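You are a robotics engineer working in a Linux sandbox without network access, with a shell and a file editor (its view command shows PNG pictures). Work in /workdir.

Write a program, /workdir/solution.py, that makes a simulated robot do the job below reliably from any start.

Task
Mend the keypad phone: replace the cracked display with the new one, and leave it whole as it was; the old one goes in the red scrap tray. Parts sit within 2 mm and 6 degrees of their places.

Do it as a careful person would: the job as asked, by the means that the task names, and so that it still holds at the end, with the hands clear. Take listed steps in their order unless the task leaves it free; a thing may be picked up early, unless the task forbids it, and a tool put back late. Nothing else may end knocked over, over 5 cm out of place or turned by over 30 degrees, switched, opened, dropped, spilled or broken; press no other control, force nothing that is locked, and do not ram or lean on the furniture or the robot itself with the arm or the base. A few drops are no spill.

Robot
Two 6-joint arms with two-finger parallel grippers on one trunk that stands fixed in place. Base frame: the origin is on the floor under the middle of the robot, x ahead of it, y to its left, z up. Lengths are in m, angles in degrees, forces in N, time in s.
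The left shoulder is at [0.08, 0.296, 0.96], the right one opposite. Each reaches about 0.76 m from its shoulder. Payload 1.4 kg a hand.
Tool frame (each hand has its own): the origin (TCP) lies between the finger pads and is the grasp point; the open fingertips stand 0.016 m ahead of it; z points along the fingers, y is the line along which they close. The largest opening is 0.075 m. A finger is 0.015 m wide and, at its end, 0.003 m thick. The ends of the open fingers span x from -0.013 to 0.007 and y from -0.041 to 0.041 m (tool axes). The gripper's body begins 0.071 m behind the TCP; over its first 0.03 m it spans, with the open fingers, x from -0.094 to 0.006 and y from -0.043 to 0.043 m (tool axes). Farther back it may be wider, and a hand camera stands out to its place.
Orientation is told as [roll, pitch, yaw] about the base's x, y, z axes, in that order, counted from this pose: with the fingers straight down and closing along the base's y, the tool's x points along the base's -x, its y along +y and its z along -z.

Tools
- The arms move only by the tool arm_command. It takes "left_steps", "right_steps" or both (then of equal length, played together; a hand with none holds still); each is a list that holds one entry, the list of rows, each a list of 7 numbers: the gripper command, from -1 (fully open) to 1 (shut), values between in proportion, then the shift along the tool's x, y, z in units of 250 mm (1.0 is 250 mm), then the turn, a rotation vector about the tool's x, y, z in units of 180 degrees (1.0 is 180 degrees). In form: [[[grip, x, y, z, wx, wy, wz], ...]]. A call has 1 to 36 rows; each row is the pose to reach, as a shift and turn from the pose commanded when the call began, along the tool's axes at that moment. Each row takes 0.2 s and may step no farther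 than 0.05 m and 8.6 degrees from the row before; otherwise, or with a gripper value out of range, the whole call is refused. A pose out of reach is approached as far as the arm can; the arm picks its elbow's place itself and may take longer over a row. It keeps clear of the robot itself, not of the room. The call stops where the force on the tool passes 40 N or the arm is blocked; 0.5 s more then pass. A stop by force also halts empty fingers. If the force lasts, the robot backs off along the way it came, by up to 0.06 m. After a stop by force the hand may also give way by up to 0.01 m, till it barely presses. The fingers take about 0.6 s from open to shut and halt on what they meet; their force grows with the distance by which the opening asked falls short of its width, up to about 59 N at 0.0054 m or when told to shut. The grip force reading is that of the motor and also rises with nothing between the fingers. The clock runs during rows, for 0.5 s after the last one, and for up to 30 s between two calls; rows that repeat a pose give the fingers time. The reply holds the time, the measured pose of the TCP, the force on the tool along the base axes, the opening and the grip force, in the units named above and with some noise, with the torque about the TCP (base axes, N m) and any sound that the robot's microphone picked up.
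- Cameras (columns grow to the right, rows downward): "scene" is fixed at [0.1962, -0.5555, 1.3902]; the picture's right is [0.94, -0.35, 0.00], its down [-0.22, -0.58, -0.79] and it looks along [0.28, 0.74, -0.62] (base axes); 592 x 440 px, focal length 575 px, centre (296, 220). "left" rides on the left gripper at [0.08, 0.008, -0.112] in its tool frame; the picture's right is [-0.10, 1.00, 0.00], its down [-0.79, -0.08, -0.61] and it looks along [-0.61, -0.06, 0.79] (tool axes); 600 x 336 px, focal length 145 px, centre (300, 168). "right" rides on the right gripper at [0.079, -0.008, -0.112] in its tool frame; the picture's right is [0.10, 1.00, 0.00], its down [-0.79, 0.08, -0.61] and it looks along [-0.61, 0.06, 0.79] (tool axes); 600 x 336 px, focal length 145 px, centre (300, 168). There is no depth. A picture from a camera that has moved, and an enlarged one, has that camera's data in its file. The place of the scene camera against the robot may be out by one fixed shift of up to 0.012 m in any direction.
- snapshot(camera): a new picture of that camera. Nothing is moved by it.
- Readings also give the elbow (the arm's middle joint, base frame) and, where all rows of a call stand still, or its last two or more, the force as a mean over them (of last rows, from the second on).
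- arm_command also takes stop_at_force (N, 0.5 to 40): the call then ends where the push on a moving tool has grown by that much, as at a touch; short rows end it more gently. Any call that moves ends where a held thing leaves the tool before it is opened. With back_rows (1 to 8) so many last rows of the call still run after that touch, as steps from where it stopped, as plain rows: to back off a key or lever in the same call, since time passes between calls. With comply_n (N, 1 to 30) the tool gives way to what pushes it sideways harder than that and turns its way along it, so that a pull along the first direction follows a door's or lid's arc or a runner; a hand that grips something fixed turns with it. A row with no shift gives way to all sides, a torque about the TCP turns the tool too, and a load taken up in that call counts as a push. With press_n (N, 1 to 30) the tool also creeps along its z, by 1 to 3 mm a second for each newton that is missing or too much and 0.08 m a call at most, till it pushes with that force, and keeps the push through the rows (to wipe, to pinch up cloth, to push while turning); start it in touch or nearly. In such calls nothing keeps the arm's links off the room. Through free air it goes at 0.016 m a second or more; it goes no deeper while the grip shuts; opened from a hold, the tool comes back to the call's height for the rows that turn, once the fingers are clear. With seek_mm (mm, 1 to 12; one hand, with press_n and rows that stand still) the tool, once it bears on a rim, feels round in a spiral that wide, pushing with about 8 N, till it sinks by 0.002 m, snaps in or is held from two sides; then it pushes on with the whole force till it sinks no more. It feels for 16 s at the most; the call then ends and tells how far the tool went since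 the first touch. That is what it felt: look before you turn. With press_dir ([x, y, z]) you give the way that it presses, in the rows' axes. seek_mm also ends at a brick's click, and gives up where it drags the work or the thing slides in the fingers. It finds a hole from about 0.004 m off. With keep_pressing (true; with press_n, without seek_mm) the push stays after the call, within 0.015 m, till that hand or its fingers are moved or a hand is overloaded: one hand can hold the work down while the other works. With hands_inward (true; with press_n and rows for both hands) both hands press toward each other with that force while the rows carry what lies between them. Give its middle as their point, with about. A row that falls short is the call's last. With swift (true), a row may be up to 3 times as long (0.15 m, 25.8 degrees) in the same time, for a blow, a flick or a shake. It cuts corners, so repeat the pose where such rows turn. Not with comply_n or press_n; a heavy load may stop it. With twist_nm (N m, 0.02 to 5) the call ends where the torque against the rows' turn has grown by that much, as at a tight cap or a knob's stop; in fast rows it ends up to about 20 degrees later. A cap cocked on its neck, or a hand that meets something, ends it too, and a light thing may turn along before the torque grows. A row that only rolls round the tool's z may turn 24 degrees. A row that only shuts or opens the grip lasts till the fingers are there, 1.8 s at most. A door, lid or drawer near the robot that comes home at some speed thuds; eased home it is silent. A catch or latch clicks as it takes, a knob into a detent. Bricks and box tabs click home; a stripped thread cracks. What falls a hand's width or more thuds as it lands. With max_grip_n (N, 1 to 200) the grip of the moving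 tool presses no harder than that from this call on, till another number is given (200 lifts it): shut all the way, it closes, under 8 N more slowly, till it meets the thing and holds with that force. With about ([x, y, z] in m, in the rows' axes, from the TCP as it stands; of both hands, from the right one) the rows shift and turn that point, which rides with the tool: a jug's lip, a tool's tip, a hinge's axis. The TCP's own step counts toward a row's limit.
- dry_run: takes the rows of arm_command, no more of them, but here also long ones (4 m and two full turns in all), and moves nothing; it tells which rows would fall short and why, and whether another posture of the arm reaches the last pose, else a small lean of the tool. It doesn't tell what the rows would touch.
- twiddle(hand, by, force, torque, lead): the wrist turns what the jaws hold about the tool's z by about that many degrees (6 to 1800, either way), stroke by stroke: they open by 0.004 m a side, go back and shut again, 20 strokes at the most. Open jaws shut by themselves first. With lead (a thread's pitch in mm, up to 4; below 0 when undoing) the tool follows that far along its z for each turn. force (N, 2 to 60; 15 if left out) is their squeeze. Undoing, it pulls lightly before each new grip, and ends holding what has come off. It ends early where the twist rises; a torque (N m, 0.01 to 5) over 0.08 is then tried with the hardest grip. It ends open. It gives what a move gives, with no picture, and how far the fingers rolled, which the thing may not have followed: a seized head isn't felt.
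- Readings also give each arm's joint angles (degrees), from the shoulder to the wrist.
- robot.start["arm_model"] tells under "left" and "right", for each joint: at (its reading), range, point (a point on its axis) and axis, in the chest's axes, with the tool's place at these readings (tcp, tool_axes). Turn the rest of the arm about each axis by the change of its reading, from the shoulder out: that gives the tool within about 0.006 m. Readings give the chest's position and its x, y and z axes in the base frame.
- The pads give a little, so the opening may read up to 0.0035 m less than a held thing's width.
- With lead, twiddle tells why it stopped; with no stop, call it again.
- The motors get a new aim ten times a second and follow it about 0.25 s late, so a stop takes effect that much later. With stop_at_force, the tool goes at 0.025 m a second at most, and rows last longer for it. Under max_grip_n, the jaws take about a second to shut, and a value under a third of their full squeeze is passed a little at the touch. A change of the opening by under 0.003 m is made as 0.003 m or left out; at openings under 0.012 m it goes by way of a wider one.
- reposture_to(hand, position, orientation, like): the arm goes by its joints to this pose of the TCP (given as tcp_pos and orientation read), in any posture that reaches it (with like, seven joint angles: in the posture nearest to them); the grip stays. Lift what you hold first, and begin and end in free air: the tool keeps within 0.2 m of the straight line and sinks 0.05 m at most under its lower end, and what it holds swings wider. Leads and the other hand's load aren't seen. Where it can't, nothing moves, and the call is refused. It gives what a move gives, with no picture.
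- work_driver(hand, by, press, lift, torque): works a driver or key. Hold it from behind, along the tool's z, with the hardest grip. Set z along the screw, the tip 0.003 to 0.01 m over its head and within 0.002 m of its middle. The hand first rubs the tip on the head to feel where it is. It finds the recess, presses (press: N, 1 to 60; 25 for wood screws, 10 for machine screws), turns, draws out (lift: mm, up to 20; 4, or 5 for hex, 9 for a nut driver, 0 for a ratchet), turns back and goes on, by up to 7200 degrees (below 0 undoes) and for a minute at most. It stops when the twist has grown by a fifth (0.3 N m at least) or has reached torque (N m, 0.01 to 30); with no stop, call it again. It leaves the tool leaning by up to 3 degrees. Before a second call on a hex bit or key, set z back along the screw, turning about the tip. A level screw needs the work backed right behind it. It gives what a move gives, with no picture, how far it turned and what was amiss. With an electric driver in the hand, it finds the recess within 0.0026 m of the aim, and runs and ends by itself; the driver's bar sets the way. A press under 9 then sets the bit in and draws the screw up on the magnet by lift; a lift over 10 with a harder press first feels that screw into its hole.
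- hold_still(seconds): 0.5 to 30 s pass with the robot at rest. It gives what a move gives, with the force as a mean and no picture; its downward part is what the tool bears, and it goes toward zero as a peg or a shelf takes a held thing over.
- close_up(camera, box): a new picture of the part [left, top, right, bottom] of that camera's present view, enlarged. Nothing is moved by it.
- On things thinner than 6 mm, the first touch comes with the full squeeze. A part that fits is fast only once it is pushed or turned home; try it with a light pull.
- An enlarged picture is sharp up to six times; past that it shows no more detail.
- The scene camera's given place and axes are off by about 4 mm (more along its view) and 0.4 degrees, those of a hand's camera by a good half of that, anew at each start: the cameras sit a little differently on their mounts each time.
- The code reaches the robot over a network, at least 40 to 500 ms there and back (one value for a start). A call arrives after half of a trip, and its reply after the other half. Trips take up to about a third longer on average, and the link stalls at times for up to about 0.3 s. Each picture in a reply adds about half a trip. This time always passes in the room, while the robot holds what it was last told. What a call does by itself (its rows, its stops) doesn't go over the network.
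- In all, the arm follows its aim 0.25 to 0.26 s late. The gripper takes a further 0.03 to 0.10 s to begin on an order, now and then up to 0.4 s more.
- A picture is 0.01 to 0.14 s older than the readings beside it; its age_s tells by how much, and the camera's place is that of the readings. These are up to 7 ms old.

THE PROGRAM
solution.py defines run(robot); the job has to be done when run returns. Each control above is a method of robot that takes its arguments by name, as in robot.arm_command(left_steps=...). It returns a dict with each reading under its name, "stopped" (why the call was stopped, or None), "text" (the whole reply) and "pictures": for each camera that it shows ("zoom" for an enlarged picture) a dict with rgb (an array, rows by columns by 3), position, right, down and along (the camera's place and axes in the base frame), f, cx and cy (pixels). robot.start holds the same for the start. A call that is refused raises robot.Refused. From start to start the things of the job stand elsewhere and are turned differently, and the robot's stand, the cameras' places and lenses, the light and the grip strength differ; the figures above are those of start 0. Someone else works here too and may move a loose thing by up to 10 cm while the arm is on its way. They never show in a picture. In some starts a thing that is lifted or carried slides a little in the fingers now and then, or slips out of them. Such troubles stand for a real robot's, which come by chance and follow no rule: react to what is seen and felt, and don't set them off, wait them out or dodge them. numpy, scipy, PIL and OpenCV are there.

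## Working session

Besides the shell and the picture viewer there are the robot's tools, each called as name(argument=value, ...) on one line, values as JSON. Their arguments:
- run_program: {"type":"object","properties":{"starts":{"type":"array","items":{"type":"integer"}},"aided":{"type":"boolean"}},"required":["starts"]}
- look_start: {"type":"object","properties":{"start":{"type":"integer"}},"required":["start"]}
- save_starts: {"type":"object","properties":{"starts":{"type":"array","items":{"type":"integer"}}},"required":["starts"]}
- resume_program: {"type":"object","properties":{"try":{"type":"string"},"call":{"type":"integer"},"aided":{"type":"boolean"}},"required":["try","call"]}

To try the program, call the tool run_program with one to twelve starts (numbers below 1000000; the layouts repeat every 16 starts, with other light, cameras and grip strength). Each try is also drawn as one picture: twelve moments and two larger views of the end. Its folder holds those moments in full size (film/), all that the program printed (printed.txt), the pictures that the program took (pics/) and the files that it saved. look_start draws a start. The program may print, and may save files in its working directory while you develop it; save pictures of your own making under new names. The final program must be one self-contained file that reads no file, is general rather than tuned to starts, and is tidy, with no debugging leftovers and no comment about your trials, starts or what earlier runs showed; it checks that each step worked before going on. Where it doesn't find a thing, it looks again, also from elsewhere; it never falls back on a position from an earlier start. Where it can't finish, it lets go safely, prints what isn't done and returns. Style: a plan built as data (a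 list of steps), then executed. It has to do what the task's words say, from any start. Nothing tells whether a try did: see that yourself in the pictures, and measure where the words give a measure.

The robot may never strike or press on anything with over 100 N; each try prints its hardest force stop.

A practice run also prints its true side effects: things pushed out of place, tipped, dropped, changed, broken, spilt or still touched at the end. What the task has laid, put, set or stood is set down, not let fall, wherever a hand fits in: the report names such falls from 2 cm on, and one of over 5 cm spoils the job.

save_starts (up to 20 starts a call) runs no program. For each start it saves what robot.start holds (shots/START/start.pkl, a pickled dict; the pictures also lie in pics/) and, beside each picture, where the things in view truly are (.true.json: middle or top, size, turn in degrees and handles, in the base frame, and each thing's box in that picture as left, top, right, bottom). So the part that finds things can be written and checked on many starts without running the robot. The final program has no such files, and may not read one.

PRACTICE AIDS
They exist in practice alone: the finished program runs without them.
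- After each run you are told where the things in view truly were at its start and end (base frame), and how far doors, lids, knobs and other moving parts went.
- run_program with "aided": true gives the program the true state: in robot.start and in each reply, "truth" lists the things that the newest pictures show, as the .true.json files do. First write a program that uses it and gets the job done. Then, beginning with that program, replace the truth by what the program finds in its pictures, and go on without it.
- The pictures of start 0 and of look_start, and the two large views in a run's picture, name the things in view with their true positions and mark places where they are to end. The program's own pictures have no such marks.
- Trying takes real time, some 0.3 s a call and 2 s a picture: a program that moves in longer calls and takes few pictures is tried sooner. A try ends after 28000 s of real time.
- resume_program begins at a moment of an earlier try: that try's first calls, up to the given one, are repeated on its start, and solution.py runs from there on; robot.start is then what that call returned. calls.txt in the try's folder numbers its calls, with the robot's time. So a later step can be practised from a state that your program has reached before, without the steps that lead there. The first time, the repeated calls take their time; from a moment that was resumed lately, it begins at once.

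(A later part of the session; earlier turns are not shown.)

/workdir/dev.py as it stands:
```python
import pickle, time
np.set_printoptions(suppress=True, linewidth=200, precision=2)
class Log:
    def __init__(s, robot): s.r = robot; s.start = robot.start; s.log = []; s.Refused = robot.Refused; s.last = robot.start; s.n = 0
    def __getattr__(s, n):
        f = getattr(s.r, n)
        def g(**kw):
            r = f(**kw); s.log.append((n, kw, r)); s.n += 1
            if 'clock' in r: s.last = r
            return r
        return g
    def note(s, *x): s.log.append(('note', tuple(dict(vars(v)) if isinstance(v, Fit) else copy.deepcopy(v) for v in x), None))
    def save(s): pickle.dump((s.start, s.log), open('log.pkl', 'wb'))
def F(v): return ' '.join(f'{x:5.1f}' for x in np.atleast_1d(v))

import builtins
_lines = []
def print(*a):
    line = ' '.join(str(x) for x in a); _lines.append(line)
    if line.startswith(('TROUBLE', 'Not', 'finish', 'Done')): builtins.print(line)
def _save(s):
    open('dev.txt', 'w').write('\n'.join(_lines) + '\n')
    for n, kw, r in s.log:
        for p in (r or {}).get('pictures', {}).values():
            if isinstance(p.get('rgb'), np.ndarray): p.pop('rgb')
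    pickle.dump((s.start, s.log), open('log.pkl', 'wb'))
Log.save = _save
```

View /workdir/m.png

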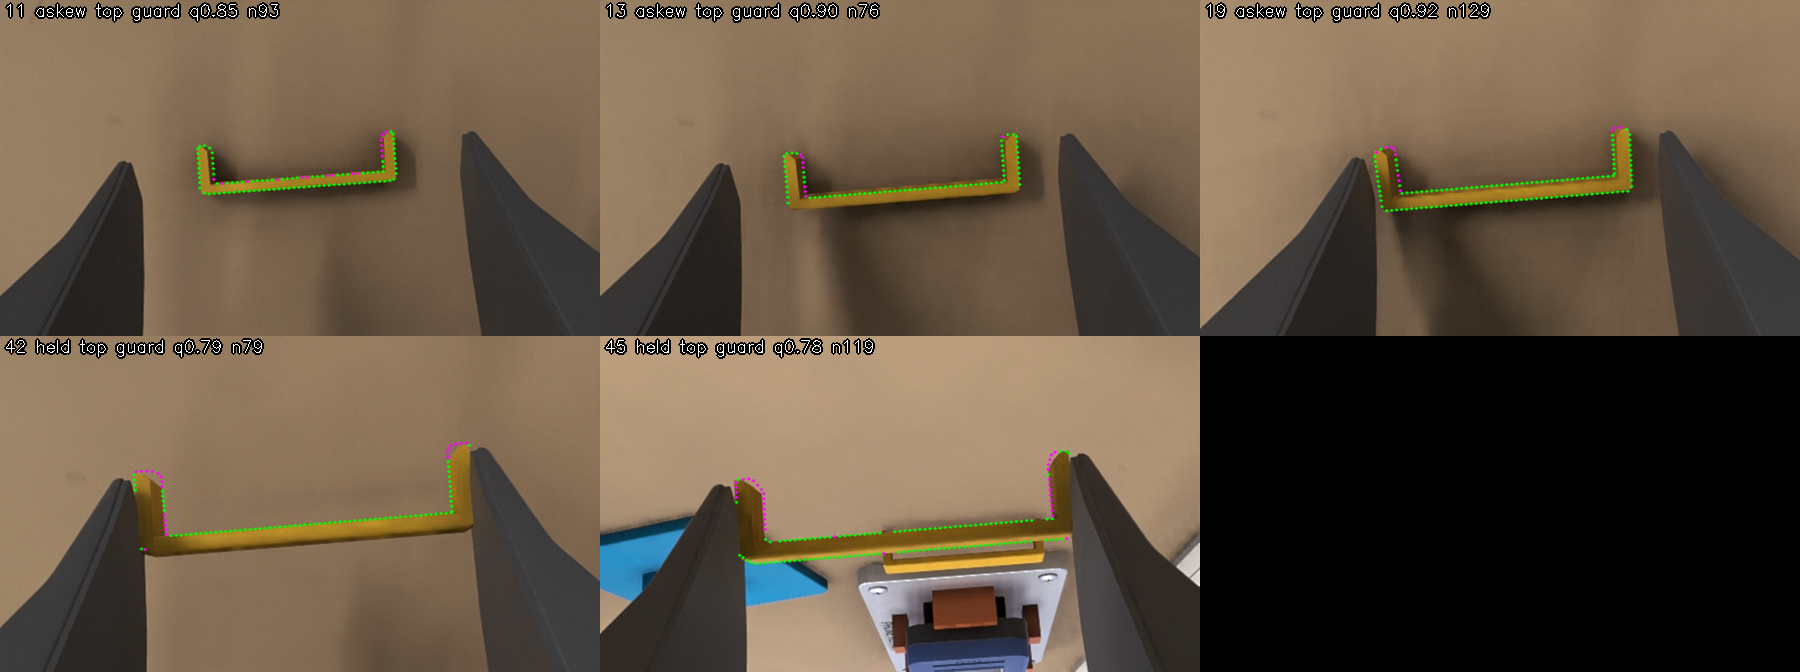

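```bash
cd /workdir && wc -l src/*.py dev.py && cat mk.sh
```

```text
  360 src/a_vision.py
  104 src/b_models.py
  232 src/c_arm.py
  906 src/d_job.py
   27 dev.py
 1629 total
#!/bin/bash
# ./mk.sh [extra.py]  dev build
cat src/a_*.py src/b_*.py src/c_*.py $(ls src/d_*.py 2>/dev/null) dev.py $1 > solution.py && python3 -c "import solution"
```

```bash
cd /workdir && cat src/d_job.py | head -520
```

```text
# ---------------------------------------------------------------- the workbench

TABLE_HEIGHTS = (740, 700, 780)     # where the table top is looked for, in the base frame
CLEAR = 49                          # above this height nothing on the bench is in the way
BEHIND = 70                         # behind this line the leaflet stands and leans back
WIDE_REACH = (12, 12, 8, 8, 5, 3, 2, 2)     # pixels, for a fit from a poor guess
SLANTS = [[(0, 0, 10), (0, 0, 21), (0, 0, 32)],     # pitch, roll and height of a dropped part
          [(90, 0, 19), (0, 90, 19), (45, 0, 19), (0, 45, 19), (180, 0, 6), (180, 0, 28)]]
DETOUR = 20                         # the strain that is worth putting a part down on its way


class Thing:
    """A thing on the bench. Its origin is in the middle of its underside.

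    seat: its place in the phone; hold: how far above its underside the fingertips take it;
    rim: how far above the seat it meets the phone; snaps: whether it is a push fit;
    give: its width in the fingers as a share of its own; rests: the heights at which it may lie;
    twofold: whether it looks the same turned round; likeness: the poorest fit that counts as seeing it.
    """

    def __init__(self, name, solids, seat=None, width=0, hold=0, rim=0, squeeze=30,
                 snaps=False, give=1, rests=(0,), twofold=False, likeness=.6):
        self.name, self.hold, self.rim, self.squeeze = name, hold, rim, squeeze
        self.snaps, self.give, self.rests, self.twofold = snaps, give, rests, twofold
        self.likeness = likeness
        self.seat = self.pose = None if seat is None else frame(seat)
        self.shape(solids, width)
        self.askew = False          # whether it lies on other things, at whatever slant
        self.turned = False         # whether its axes are swapped
        self.refusals = 0           # how often it would not go into its seat
        self.shunned = []           # the ways to hold it that were blocked

    def shape(self, solids, width):
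        self.solids, self.corners, self.width = solids, corners(solids), width
        self.squeezed = [solid.moved(np.diag([1, self.give, 1, 1])) for solid in solids]
        self.opening = min(WIDE_OPEN, width + 18)
        self.height = self.corners[:, 2].max()

    def turn(self):
        """Swap its axes, so that the fingers take it by its other pair of sides."""
        quarter = flat(0, 0, 0, -90 if self.turned else 90)
        longer = np.ptp(self.corners[:, 0]) - np.ptp(self.corners[:, 1])
        self.shape([solid.moved(inv(quarter)) for solid in self.solids], self.width + longer)
        self.seat, self.pose, self.turned = self.seat @ quarter, self.pose @ quarter, not self.turned

    def turn_over(self):
        """Take its face for its underside from now on."""
        over = frame((0, 0, self.height), (0, 180, 0))
        self.shape([solid.moved(over) for solid in self.solids], self.width)
        self.pose = self.pose @ over

    @property
    def seated(self):
        return self.seat is not None and self.pose is self.seat

    def surface(self):
        """Points all over the box round it."""
        low, high = self.corners.min(0), self.corners.max(0)
        return np.array(list(itertools.product(*map(np.linspace, low, high, (25, 25, 2)))))

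    def touches(self, points, margin):
        points = apply(inv(self.pose), points)
        return ((points > self.corners.min(0) - margin) & (points < self.corners.max(0) + margin)).all(1).any()

    def tipped(self, pitch):
        """Its pose when it is tipped up about one of its lower edges."""
        edge = frame((np.sign(pitch) * self.corners[:, 0].max(), 0, 0))
        return edge @ frame(turn=(0, pitch, 0)) @ inv(edge)

    def footprint(self, pose):
        """The box of the table that it and the fingers round it take up."""
        x, y = np.abs(self.corners[:, :2]).max(0)
        if self.width:
            x, y = max(x, 20), self.opening / 2 + 6
        points = apply(pose, np.array([[s * x, t * y, 0] for s in BOTH for t in BOTH]))
        return np.array([points[:, 0].min(), points[:, 0].max(), points[:, 1].min(), points[:, 1].max()])


def make_things():
    guard = dict(width=58, hold=4, rim=11.5, snaps=True, twofold=True, likeness=.77)
    display = dict(seat=(-24, 0, 29), width=33, rim=2, squeeze=20, twofold=True)
    things = [
        Thing('jig', jig_model(), (0, 0, 0)),
        Thing('body', body_model(), (0, 0, 20.6)),
        Thing('cracked display', display_model(), hold=3.6, **display),
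        Thing('new display', display_model(), hold=2.8, rests=(13, 0, 3), **display),
        Thing('retainer', retainer_model(), (-24, 0, 29), width=39, hold=2.8, rim=5, snaps=True),
        Thing('keypad', keypad_model(), (25, 0, 30.6), width=34, hold=5, rim=2, squeeze=10, give=.98),
        Thing('cover', cover_model(), (0, 0, 29), width=52, hold=3.2, rim=4, snaps=True),
        Thing('top guard', guard_model(), (-53, 0, 26.6), **guard),
        Thing('bottom guard', guard_model(), (53, 0, 26.6), **guard),
        Thing('tray', tray_model(), twofold=True),
        Thing('board', board_model(), twofold=True)]
    things = {thing.name: thing for thing in things}
    things['new display'].pose = None
    return things


def overlap(a, b, margin):
    return a[0] < b[1] + margin and b[0] < a[1] + margin and a[2] < b[3] + margin and b[2] < a[3] + margin


class Bench:
    """What is known of the things on the table, and the skills that change it."""

    def __init__(self, robot):
        self.robot = robot
        self.arms = [Arm(robot, 'left'), Arm(robot, 'right')]
        self.things = make_things()
        self.held = None            # the thing in the working hand
        self.grasp = None           # its pose in the tool frame
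        self.lost = None            # a thing that is not where it was thought to be
        self.blocked = None         # the points round the jig that are not bare table
        self.spots = {}             # the place kept on the table for each part

    # ---- looking

    def scene(self, *without):
        """Everything else that the working camera may see."""
        arm, view = self.arm, self.arm.view()
        scene = [(TABLE, view @ frame((0, 0, -10))), (finger_model(arm.width), inv(arm.eye))]
        for thing in self.things.values():
            if thing.pose is not None and thing not in without:
                pose = inv(arm.eye) @ self.grasp if thing is self.held else view @ thing.pose
                scene.append((thing.solids, pose))
        return scene

    def seated(self):
        return [thing for thing in self.things.values() if thing.seated and thing is not self.held]

    def assembly(self, *things):
        return [solid.moved(thing.seat) for thing in things for solid in thing.solids]

    def headroom(self, points, *without):
        """How far these points are above whatever is under them."""
        view = inv(frame(np.r_[points[:, :2].mean(0), 5000], (180, 0, 0)))
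        seen = apply(view, points)
        scene = [(thing.solids, view @ thing.pose) for thing in self.things.values()
                 if thing.pose is not None and thing not in without]
        return cast(scene + [(TABLE, view)], seen / seen[:, 2:])[0] - seen[:, 2]

    def calibrate(self):
        """Find the camera's place on the hand from the open fingers."""
        arm = self.arm
        picture = arm.look(apply(arm.tool(), np.array([[7, -45, 18], [7, 45, 18], [0, 0, -15]])), (5, 5))
        fingers, ahead, fits = finger_model(arm.width), frame((0, 0, 150)), []
        for back in range(-10, 11, 5):
            facing = inv(ahead) @ frame((0, 0, back)) @ inv(arm.eye)
            guess = align(picture, [solid.moved(facing) for solid in fingers], ahead, BACKDROP, 7) @ facing
            fits.append(Fit(picture, fingers, guess, BACKDROP, (3, 3, 3, .1, .1, .1), (12, 12, 8, 5, 3, 2)))
        fit = max(fits, key=lambda fit: fit.quality)
        self.robot.note('fit', 'fingers', fit, inv(arm.eye))  #dev
        print('  eye', F(twist(inv(fit.pose))), round(fit.quality, 2))  #dev
        if fit.quality > .6:
            arm.eye = inv(fit.pose)
        return fit.quality > .6

    def see_jig(self, picture, span=0, least=.6):
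        """Correct the working arm by the jig and the parts seated in it. Tells if they were seen."""
        things = self.seated()
        solids, others, guess = self.assembly(*things), self.scene(*things), self.arm.view()
        if span:
            guess = align(picture, solids, guess, others, span, 6)
            fit = Fit(picture, solids, guess, others, (20, 20, 20, 5, 5, 5), WIDE_REACH)
        else:
            fit = Fit(picture, solids, guess, others, (3, 3, 3, 1.5, 1.5, 1.5))
        self.robot.note('fit', 'jig', fit, self.arm.view(), self.state())  #dev
        self.quality = fit.quality  #dev
        seen = fit.quality > least and fit.count > 60
        if seen:
            self.arm.correct(fit, np.eye(4))
        return seen or (not span and self.see_jig(picture, 15))

    def state(self):  #dev
        return dict(poses={n: t.pose for n, t in self.things.items()}, seated=[n for n, t in self.things.items() if t.seated], held=self.held and self.held.name, grasp=self.grasp, eye=self.arm.eye, width=self.arm.width, view=self.arm.view(), side=self.arm.side)  #dev

    def see_loose(self, thing, guess, span, turn):
        """Look for a thing near a guessed pose. If it is there, note where."""
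        arm = self.arm
        margin = np.array([[s * span, t * span, 0] for s in BOTH for t in BOTH])
        picture = arm.look(apply(guess, (thing.corners + margin[:, None]).reshape(-1, 3)), (1.8, 6))
        others = self.scene(thing)
        fits = []
        for yaw in np.arange(min(0, 15 - turn), max(1, turn), 30):
            pose = align(picture, thing.solids, arm.view() @ guess @ flat(0, 0, 0, yaw), others,
                         span, min(turn, 15))
            fits.append(Fit(picture, thing.solids, pose, others, (5, 5, 3, 1.5, 1.5, 5), (12, 8, 5, 3, 2, 2)))
        fit = max(fits, key=lambda fit: fit.quality * fit.count)
        self.robot.note('fit', 'loose ' + thing.name, fit, arm.view() @ guess, self.state())  #dev
        found = inv(arm.view()) @ fit.pose
        self.quality = fit.quality  #dev
        if fit.quality < thing.likeness or fit.count < 40 or found[2, 2] < .99 or abs(gap(guess, found)[2]) > 8:
            print('    not seen', thing.name, round(fit.quality, 2), fit.count, F(gap(guess, found)))  #dev
            return False
        thing.pose = arm.correct(fit, flat(*found[:2, 3], guess[2, 3], heading(found)), loose=True)
        return True

    def see_held(self, picture):
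        """Follow the held thing in the fingers, where it may slide and rock."""
        arm, thing = self.arm, self.held
        others, leeway = self.scene(thing), (1.5, .4, 1.5, .4, 2, .4)
        fit = Fit(picture, thing.squeezed, inv(arm.eye) @ self.grasp, others, leeway)
        if fit.quality < .72:
            print('    held wide', round(fit.quality, 2))  #dev
            for x, z, pitch in itertools.product((-5, 0, 5), (0, 3), (-12, 0, 12)):
                guess = inv(arm.eye) @ frame((x, 0, z)) @ self.grasp @ frame(turn=(0, pitch, 0))
                other = Fit(picture, thing.squeezed, guess, others, (3, .4, 3, .4, 6, .4), (12, 8, 5, 3, 2, 2))
                if other.quality > fit.quality + .05 and other.count > .8 * fit.count:
                    fit = other
        self.robot.note('fit', 'held ' + thing.name, fit, inv(arm.eye) @ self.grasp, self.state())  #dev
        self.hquality = fit.quality  #dev
        if fit.quality > .45:
            self.grasp = arm.eye @ fit.pose
        thing.pose = arm.tool() @ self.grasp
        return fit.quality > .45

    def inspect_held(self):
        """A close look at the held thing alone."""
        before = self.grasp  #dev
        picture = self.arm.look(apply(self.arm.tool() @ self.grasp, 1.2 * self.held.corners), (3, 6))
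        seen = self.see_held(picture)
        print('   held', F(twist(inv(before) @ self.grasp)), round(self.hquality, 2))  #dev
        return seen

    def watch_seat(self, thing):
        self.watch_jig(thing.seat, thing)

    def watch_jig(self, place, thing):
        """One look at a part's place on the jig, for the arm's true place and for what it holds."""
        picture = self.arm.look(apply(place, 1.1 * thing.corners), (2.6, 3.2))
        if not self.see_jig(picture):
            print('    jig not seen', round(self.quality, 2))  #dev
        if self.held and not self.see_held(picture):
            print('    held not seen', round(self.hquality, 2))  #dev

    def is_home(self, thing):
        """Whether a close look shows a part in its seat."""
        picture = self.arm.look(apply(thing.seat, 1.1 * thing.corners), (2.6, 4.5))
        self.see_jig(picture)
        view = self.arm.view()
        fit = Fit(picture, thing.solids, view @ thing.seat, self.scene(thing), np.ones(6))
        self.robot.note('fit', 'home ' + thing.name, fit, view @ thing.seat, self.state())  #dev
        print('   home', thing.name, F(gap(thing.seat, inv(view) @ fit.pose)), round(fit.quality, 2), fit.count)  #dev
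        return fit.quality > .45 and np.abs(gap(thing.seat, inv(view) @ fit.pose)[:3]).max() < 1.5

    def see_askew(self, thing):
        """Measure how a part lies on others. One that needs no push may prove to be seated."""
        arm, guess, thing.pose = self.arm, thing.pose, thing.pose.copy()
        picture = arm.look(apply(guess, 1.1 * thing.corners), (2.6, 4.5))
        if np.linalg.norm(guess[:2, 3]) < 90:
            self.see_jig(picture)
        view, others = arm.view(), self.scene(thing)
        level = Fit(picture, thing.solids, view @ thing.seat, others, (1, 1, .05, .05, .05, 1))
        starts = [view @ guess] + [level.pose] * bool(np.abs(gap(guess, thing.seat)).max() < 6)
        fits = [Fit(picture, thing.solids, start, others, (2, 2, 2, 3, 3, 2)) for start in starts]
        if max(fit.quality for fit in fits) < thing.likeness + .1:
            start = align(picture, thing.solids, view @ guess, others, 12, 15)
            fits.append(Fit(picture, thing.solids, start, others, (4, 4, 4, 8, 8, 8), WIDE_REACH))
        fit = max(fits, key=lambda fit: fit.quality)
        if len(starts) > 1 and level.quality > fit.quality - .07:
            fit = level
        self.robot.note('fit', 'askew ' + thing.name, fit, view @ guess, self.state())  #dev
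        self.quality = fit.quality  #dev
        print('   askew', F(gap(thing.seat, inv(view) @ fit.pose)), round(fit.quality, 2), round(level.quality, 2))  #dev
        if fit.quality < thing.likeness or fit.count < 30:
            return False
        thing.pose, thing.askew = inv(view) @ fit.pose, True
        floor = thing.seat[2, 3] if len(starts) > 1 else 0
        ray = thing.pose[:3, 3] - inv(view)[:3, 3]
        thing.pose[:3, 3] += ray / ray[2] * max(0, floor - thing.pose[2, 3])
        if fit is level and not thing.snaps and np.abs(gap(thing.seat, thing.pose)).max() < .8:
            thing.pose, thing.askew = thing.seat, False
        return True

    def locate(self, thing):
        """Check that a thing is still where it was last seen."""
        if thing.seated:
            self.watch_seat(thing)
        elif thing.askew or not (self.see_loose(thing, thing.pose, 8, 5) or
                                 self.see_loose(thing, thing.pose, 25, 15)):
            if thing.seat is None or not self.see_askew(thing):
                self.lost = thing
                raise Trouble('the %s was not where it had been' % thing.name)

    def gaze_at(self, point, distance, aside=0):
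        """Bring the camera to look at a point from the arm's side of it."""
        arm = self.arm
        out = point[:2] - arm.shoulder()
        turn = np.degrees(np.arctan2(out[1], out[0])) + aside
        for tilt in range(0, 50, 5):
            pose = hand_pose((0, 0, 0), turn, tilt)
            ray = (frame(turn=(0, 0, turn)) @ frame(turn=(0, -15 - tilt, 0)))[:3, 2]
            pose[:3, 3] += point + distance * ray - (pose @ arm.eye)[:3, 3]
            angles = arm.angles_for(pose)
            if angles is not None and angles[2] > 50:
                self.travel(pose, None if self.held else WIDE_OPEN)
                return True
        return False

    def snapshot(self):
        return Picture(self.robot.snapshot(camera=self.arm.side)['pictures'][self.arm.side])

    def take_bearings(self):
        """Calibrate the working arm's camera and place by a look at the jig."""
        arm = self.arm
        for aside in (0, 30, -30):
            if self.gaze_at(np.array([0, -40 * (aside != 0), 30]), 230, aside):
                arm.calibrated = arm.calibrated or self.calibrate()
                picture = arm.look(1.2 * self.things['jig'].corners)
                if self.see_jig(picture, 30) and self.see_jig(picture) and arm.calibrated:
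                    return
        raise Trouble('the hand camera could not make out the jig')

    def find_in(self, thing, box, ahead):
        """Look for a thing in a box of the table, level or else askew."""
        picture = self.arm.look(np.array([[x, y, 0] for x in box[:2] for y in box[2:]]), (1, 3))
        turn, places = 90 if thing.twofold else 180, []
        for rest in thing.rests:
            for pose in sightings(picture, self.arm.view(), thing.solids, rest, box,
                                  range(-turn, turn, 10), 'teal' if rest else 'table'):
                if not self.is_twin(thing, pose):
                    if self.see_loose(thing, flat(*pose[:3, 3], ahead), 12, turn):
                        thing.askew = False
                        return True
                    places.append(pose[:2, 3])
        return thing.seat is not None and self.find_askew(thing, places[:3], ahead)

    def find_askew(self, thing, places, ahead):
        """Look round some places for a part that lies on other things or has toppled."""
        view, others = self.arm.view(), self.scene(thing)
        square = np.array([[42 * s, 42 * t, 15] for s in BOTH for t in BOTH])
        pictures = [self.arm.look(np.r_[place, 0] + square) for place in places]
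        for slants, (place, picture) in itertools.product(SLANTS, zip(places, pictures)):
            for fit in strewn(picture, view, thing.solids, place, slants, others):
                pose = inv(view) @ fit.pose
                headroom = self.headroom(apply(pose, thing.surface()), thing).min()
                if fit.quality > .5: print('     strewn', F(twist(pose)), round(fit.quality, 2), fit.count, F(headroom))  #dev
                if fit.quality > .5: self.robot.note('fit', 'strewn ' + thing.name, fit, fit.pose, dict(self.state(), picture=pictures.index(picture) - len(pictures)))  #dev
                alike = fit.quality > max(.68, thing.likeness) and fit.count > 35
                if alike and abs(headroom) < 6 and not self.is_twin(thing, pose):
                    if thing.twofold and np.cos(np.radians(heading(pose) - ahead)) < 0:
                        pose = pose @ flat(0, 0, 0, 180)
                    thing.pose, thing.askew = pose, True
                    return True
        return False

    def is_twin(self, thing, pose):
        """Whether another part, which might be taken for this one, is known to be there."""
        return any(other is not thing and other.pose is not None and other.width and thing.width
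                   and np.linalg.norm(gap(pose, other.pose)[:2]) < 12 for other in self.things.values())

    def search(self, thing, around, radius):
        """Look for a loose thing round a point, from several sides if need be."""
        before, thing.pose = thing.pose, None
        ahead = 0 if before is None else heading(before)
        around = np.r_[around[:2], 0]
        box = np.repeat(around[:2], 2) + radius * np.array([-1, 1, -1, 1])
        close_by = around[:2] + sorted(itertools.product((0, -44, 44), repeat=2), key=np.linalg.norm)
        for aside, distance in ((0, 300), (40, 260), (-40, 260), (0, 380)):
            if self.gaze_at(around, distance, aside):
                self.see_jig(self.arm.look(self.things['jig'].corners))
                if (thing.askew and self.find_askew(thing, close_by, ahead)) or self.find_in(thing, box, ahead):
                    print('  found', thing.name, F(twist(thing.pose)), thing.askew)  #dev
                    self.lost = None
                    return
        thing.pose = before
        raise Trouble('the %s was not found' % thing.name)

    def map_table(self):
        """Note which of the table round the jig is bare."""
        bare = False
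        for x in (170, 0, -170):
            self.gaze_at(np.array([x, -70, 0]), 320)
            self.see_jig(self.arm.look(self.things['jig'].corners))
            picture = self.snapshot()
            image, points, pixels = from_above(picture, self.arm.view(), (-350, 350, -240, 60), 0, 3)
            image = cv2.GaussianBlur(image, (0, 0), .8)
            near = picture.holds(pixels) & (np.abs(points[..., :2] - [x, -70]).max(2) < 200)
            off = np.abs(image - np.median(image[near], axis=0))
            rough = cv2.morphologyEx(image, cv2.MORPH_GRADIENT, np.ones((3, 3)))
            plain = (near & (off[..., 0] < .7) & (np.hypot(off[..., 1], off[..., 2]) < .14)
                     & (rough < [.07, .035, .035]).all(2))
            _, labels, sizes, _ = cv2.connectedComponentsWithStats(plain.astype(np.uint8), connectivity=4)
            bare = bare | (plain & (sizes[labels, cv2.CC_STAT_AREA] > 800))
            self.robot.note('map', plain, bare, self.arm.view())  #dev
        self.blocked = points[cv2.dilate(bare.astype(np.uint8), np.ones((3, 3))) == 0][:, :2]

    # ---- planning

    def grasps(self, thing, toppled):
        """The ways to hold a part that has toppled by some quarter turns: (arm, tool in its frame, cost)."""
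        lying = frame(turn=(0, -90 * toppled, 0))
        extent = apply(inv(lying), thing.corners)
        low, high = extent.min(0), extent.max(0)
        lying = lying @ frame(((low[0] + high[0]) / 2 if toppled else 0, 0, low[2]))
        hold = max(thing.hold, high[2] - low[2] - 12)
        depth = high[2] - low[2] - hold
        for tilt in sorted(range(-35, 41, 5) if toppled else range(-25, 36, 5), key=abs):
            lean = np.radians(tilt)
            tips = np.array([np.tan(lean) * depth / 2, 0, hold + 5.5 * min(.57, abs(np.sin(lean)))])
            for arm in self.arms:
                for turn in (0, 180):
                    tool = lying @ flat(0, 0, 0, turn) @ hand_pose(tips, 0, tilt)
                    cost = abs(tilt) * (.5 if depth > 8 else 1) + 3 * (arm is not self.arm)
                    cost += 15 * sum(np.abs(gap(tool, other)[3:]).max() < 8 for other in thing.shunned)
                    yield arm, tool, cost

    def strain(self, arm, tool):
        """How ill an arm takes a pose and the way up from it; infinite if it cannot."""
        hand, knuckles = apply(tool, HAND), apply(tool, KNUCKLES)
        low = hand[:, 2].min()
        if (hand @ [0, 1, -.5]).max() > BEHIND or low < 30:
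            return np.inf
        for other in self.things.values():
            if other.pose is not None and other is not self.held:
                if other.touches(knuckles, 1) or (low < CLEAR and other.touches(hand, 15)):
                    return np.inf
        elbows = []
        for height in (CLEAR + 15 - min(low, (tool @ TIPS)[2, 3]), -10):
            angles = arm.angles_for(raised(tool, height))
            if angles is None or abs(angles[5]) > 112 or angles[2] < 32:
                return np.inf
            elbows.append(angles[2])
        return np.interp(min(elbows), (32, 42, 62), (20, 8, 0)) + 30 * (low < CLEAR)

    def crowding(self, thing, tool):
        """How ill the fingers fit in beside a part that lies on other things."""
        fingers = np.vstack([corners(finger_model(opening))
                             for opening in np.arange(thing.opening, thing.width, -3)])
        headroom = self.headroom(apply(thing.pose @ tool, fingers[fingers[:, 2] > -20]), thing).min()
        return 10 * max(0, .5 - headroom)

    def grasps_at(self, thing, pose):
        """The ways in which a part can be held at a pose, the easiest first: (cost, arm, tool)."""
        ways = [(cost + self.strain(arm, pose @ tool), arm, tool)
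                for arm, tool, cost in self.grasps(thing, quarters(pose))]
        if thing.askew and pose is thing.pose:
            ways = [(cost + self.crowding(thing, tool), arm, tool) for cost, arm, tool in ways if cost < np.inf]
        return sorted((way for way in ways if way[0] < np.inf), key=lambda way: way[0])

    def easiest(self, ways, pose):
        """The one of these ways that is the easiest if it has to do at another pose as well."""
        best = (np.inf, None, None)
        for cost, arm, tool in ways:
            if cost < best[0]:
                best = min(best, (cost + self.strain(arm, pose @ tool), arm, tool), key=lambda way: way[0])
        return best

    def ways_to_carry(self, thing):
        if thing is self.held:
            return [(0, self.arm, inv(self.grasp))]
        return self.grasps_at(thing, thing.pose)

    def choose_sides(self, thing):
        """Have a display taken by its other pair of sides if that is much easier."""
        costs = {}
        for _ in range(2):
            ways = self.grasps_at(thing, thing.pose) if abs(thing.pose[2, 1]) < .7 else []
            costs[thing.turned] = ways[0][0] if ways else np.inf
            thing.turn()
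        print('  sides', costs)  #dev
        if thing.turned != (costs[True] + DETOUR / 2 < costs[False]):
            thing.turn()

    def direct(self, thing, goal):
        """Whether a part had best go to a pose without being put down on the way."""
        ways = self.ways_to_carry(thing)
        ends = max((end[0][0] for end in (ways, self.grasps_at(thing, goal)) if end), default=0)
        return self.easiest(ways, goal)[0] < ends + DETOUR

    def place_in_tray(self, thing):
        """The middle of the tray's floor, turned to suit the arms."""
        def cost(place):
            afresh = [way[0] + 2 * DETOUR for way in self.grasps_at(thing, place)]
            return min([self.easiest(ways, place)[0]] + afresh)

        ways = self.ways_to_carry(thing)
        return min((self.things['tray'].pose @ flat(0, 0, 4, yaw) for yaw in range(0, 180, 30)), key=cost)

    def in_tray(self, thing):
        inside = apply(inv(self.things['tray'].pose) @ thing.pose, thing.corners)
        return thing is not self.held and (np.abs(inside) < (56, 46, 22)).all()

    def is_free(self, thing, spot, margin):
        """Whether there is room at a spot of the table for a part and the fingers."""
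        taken = [other.footprint(other.pose) for other in self.things.values()
                 if other is not thing and other.pose is not None]
        taken += [self.things[name].footprint(kept) for name, kept in self.spots.items()
                  if name != thing.name]
        box = thing.footprint(spot)
        if any(overlap(box, other, margin) for other in taken):
            return False
        return ((self.blocked > box[::2]) & (self.blocked < box[1::2])).all(1).sum() < 12

    def spot_for(self, thing, goal=None, pitches=(0,)):
        """A spot kept for a part, easy to reach from where it is and, if given, from its goal."""
        ways = self.ways_to_carry(thing)
        spot = self.spots.get(thing.name)
        if spot is not None and self.is_free(thing, spot, 0) and self.easiest(ways, spot)[1]:
            return spot
        near = (thing.pose if goal is None else (thing.pose + goal) / 2)[:2, 3]
        step, yaws = (10, [0]) if goal is None else (20, [0, 45, -45, 90])
        if thing.askew:
            step, yaws = 30, [0, 45, -45, 90, -90, 135, -135, 180]
        points = itertools.product(range(-280, 281, step), range(-160, 1, step), yaws)
        points, best = sorted(points, key=lambda point: np.linalg.norm(point[:2] - near)), (np.inf, None)
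        for tipped in map(thing.tipped, pitches):
            legs = [[way for way in ways if (tipped @ way[2])[2, 2] < -.75]]
            legs += [] if goal is None else [self.grasps_at(thing, goal)]
            floor = sum(leg[0][0] if leg else np.inf for leg in legs)
            for x, y, yaw in points:
                spot, cost = flat(x, y, 0, yaw), np.linalg.norm((x, y) - near) / 25
                if cost + floor < best[0] and self.is_free(thing, spot, 6):
                    cost += sum(self.easiest(leg[:12], spot @ tipped)[0] for leg in legs)
                    if cost < best[0]:
                        best = (cost, spot @ tipped)
        if best[1] is None:
            raise Trouble('there is no room to put the %s down' % thing.name)
        self.spots[thing.name] = best[1]
```

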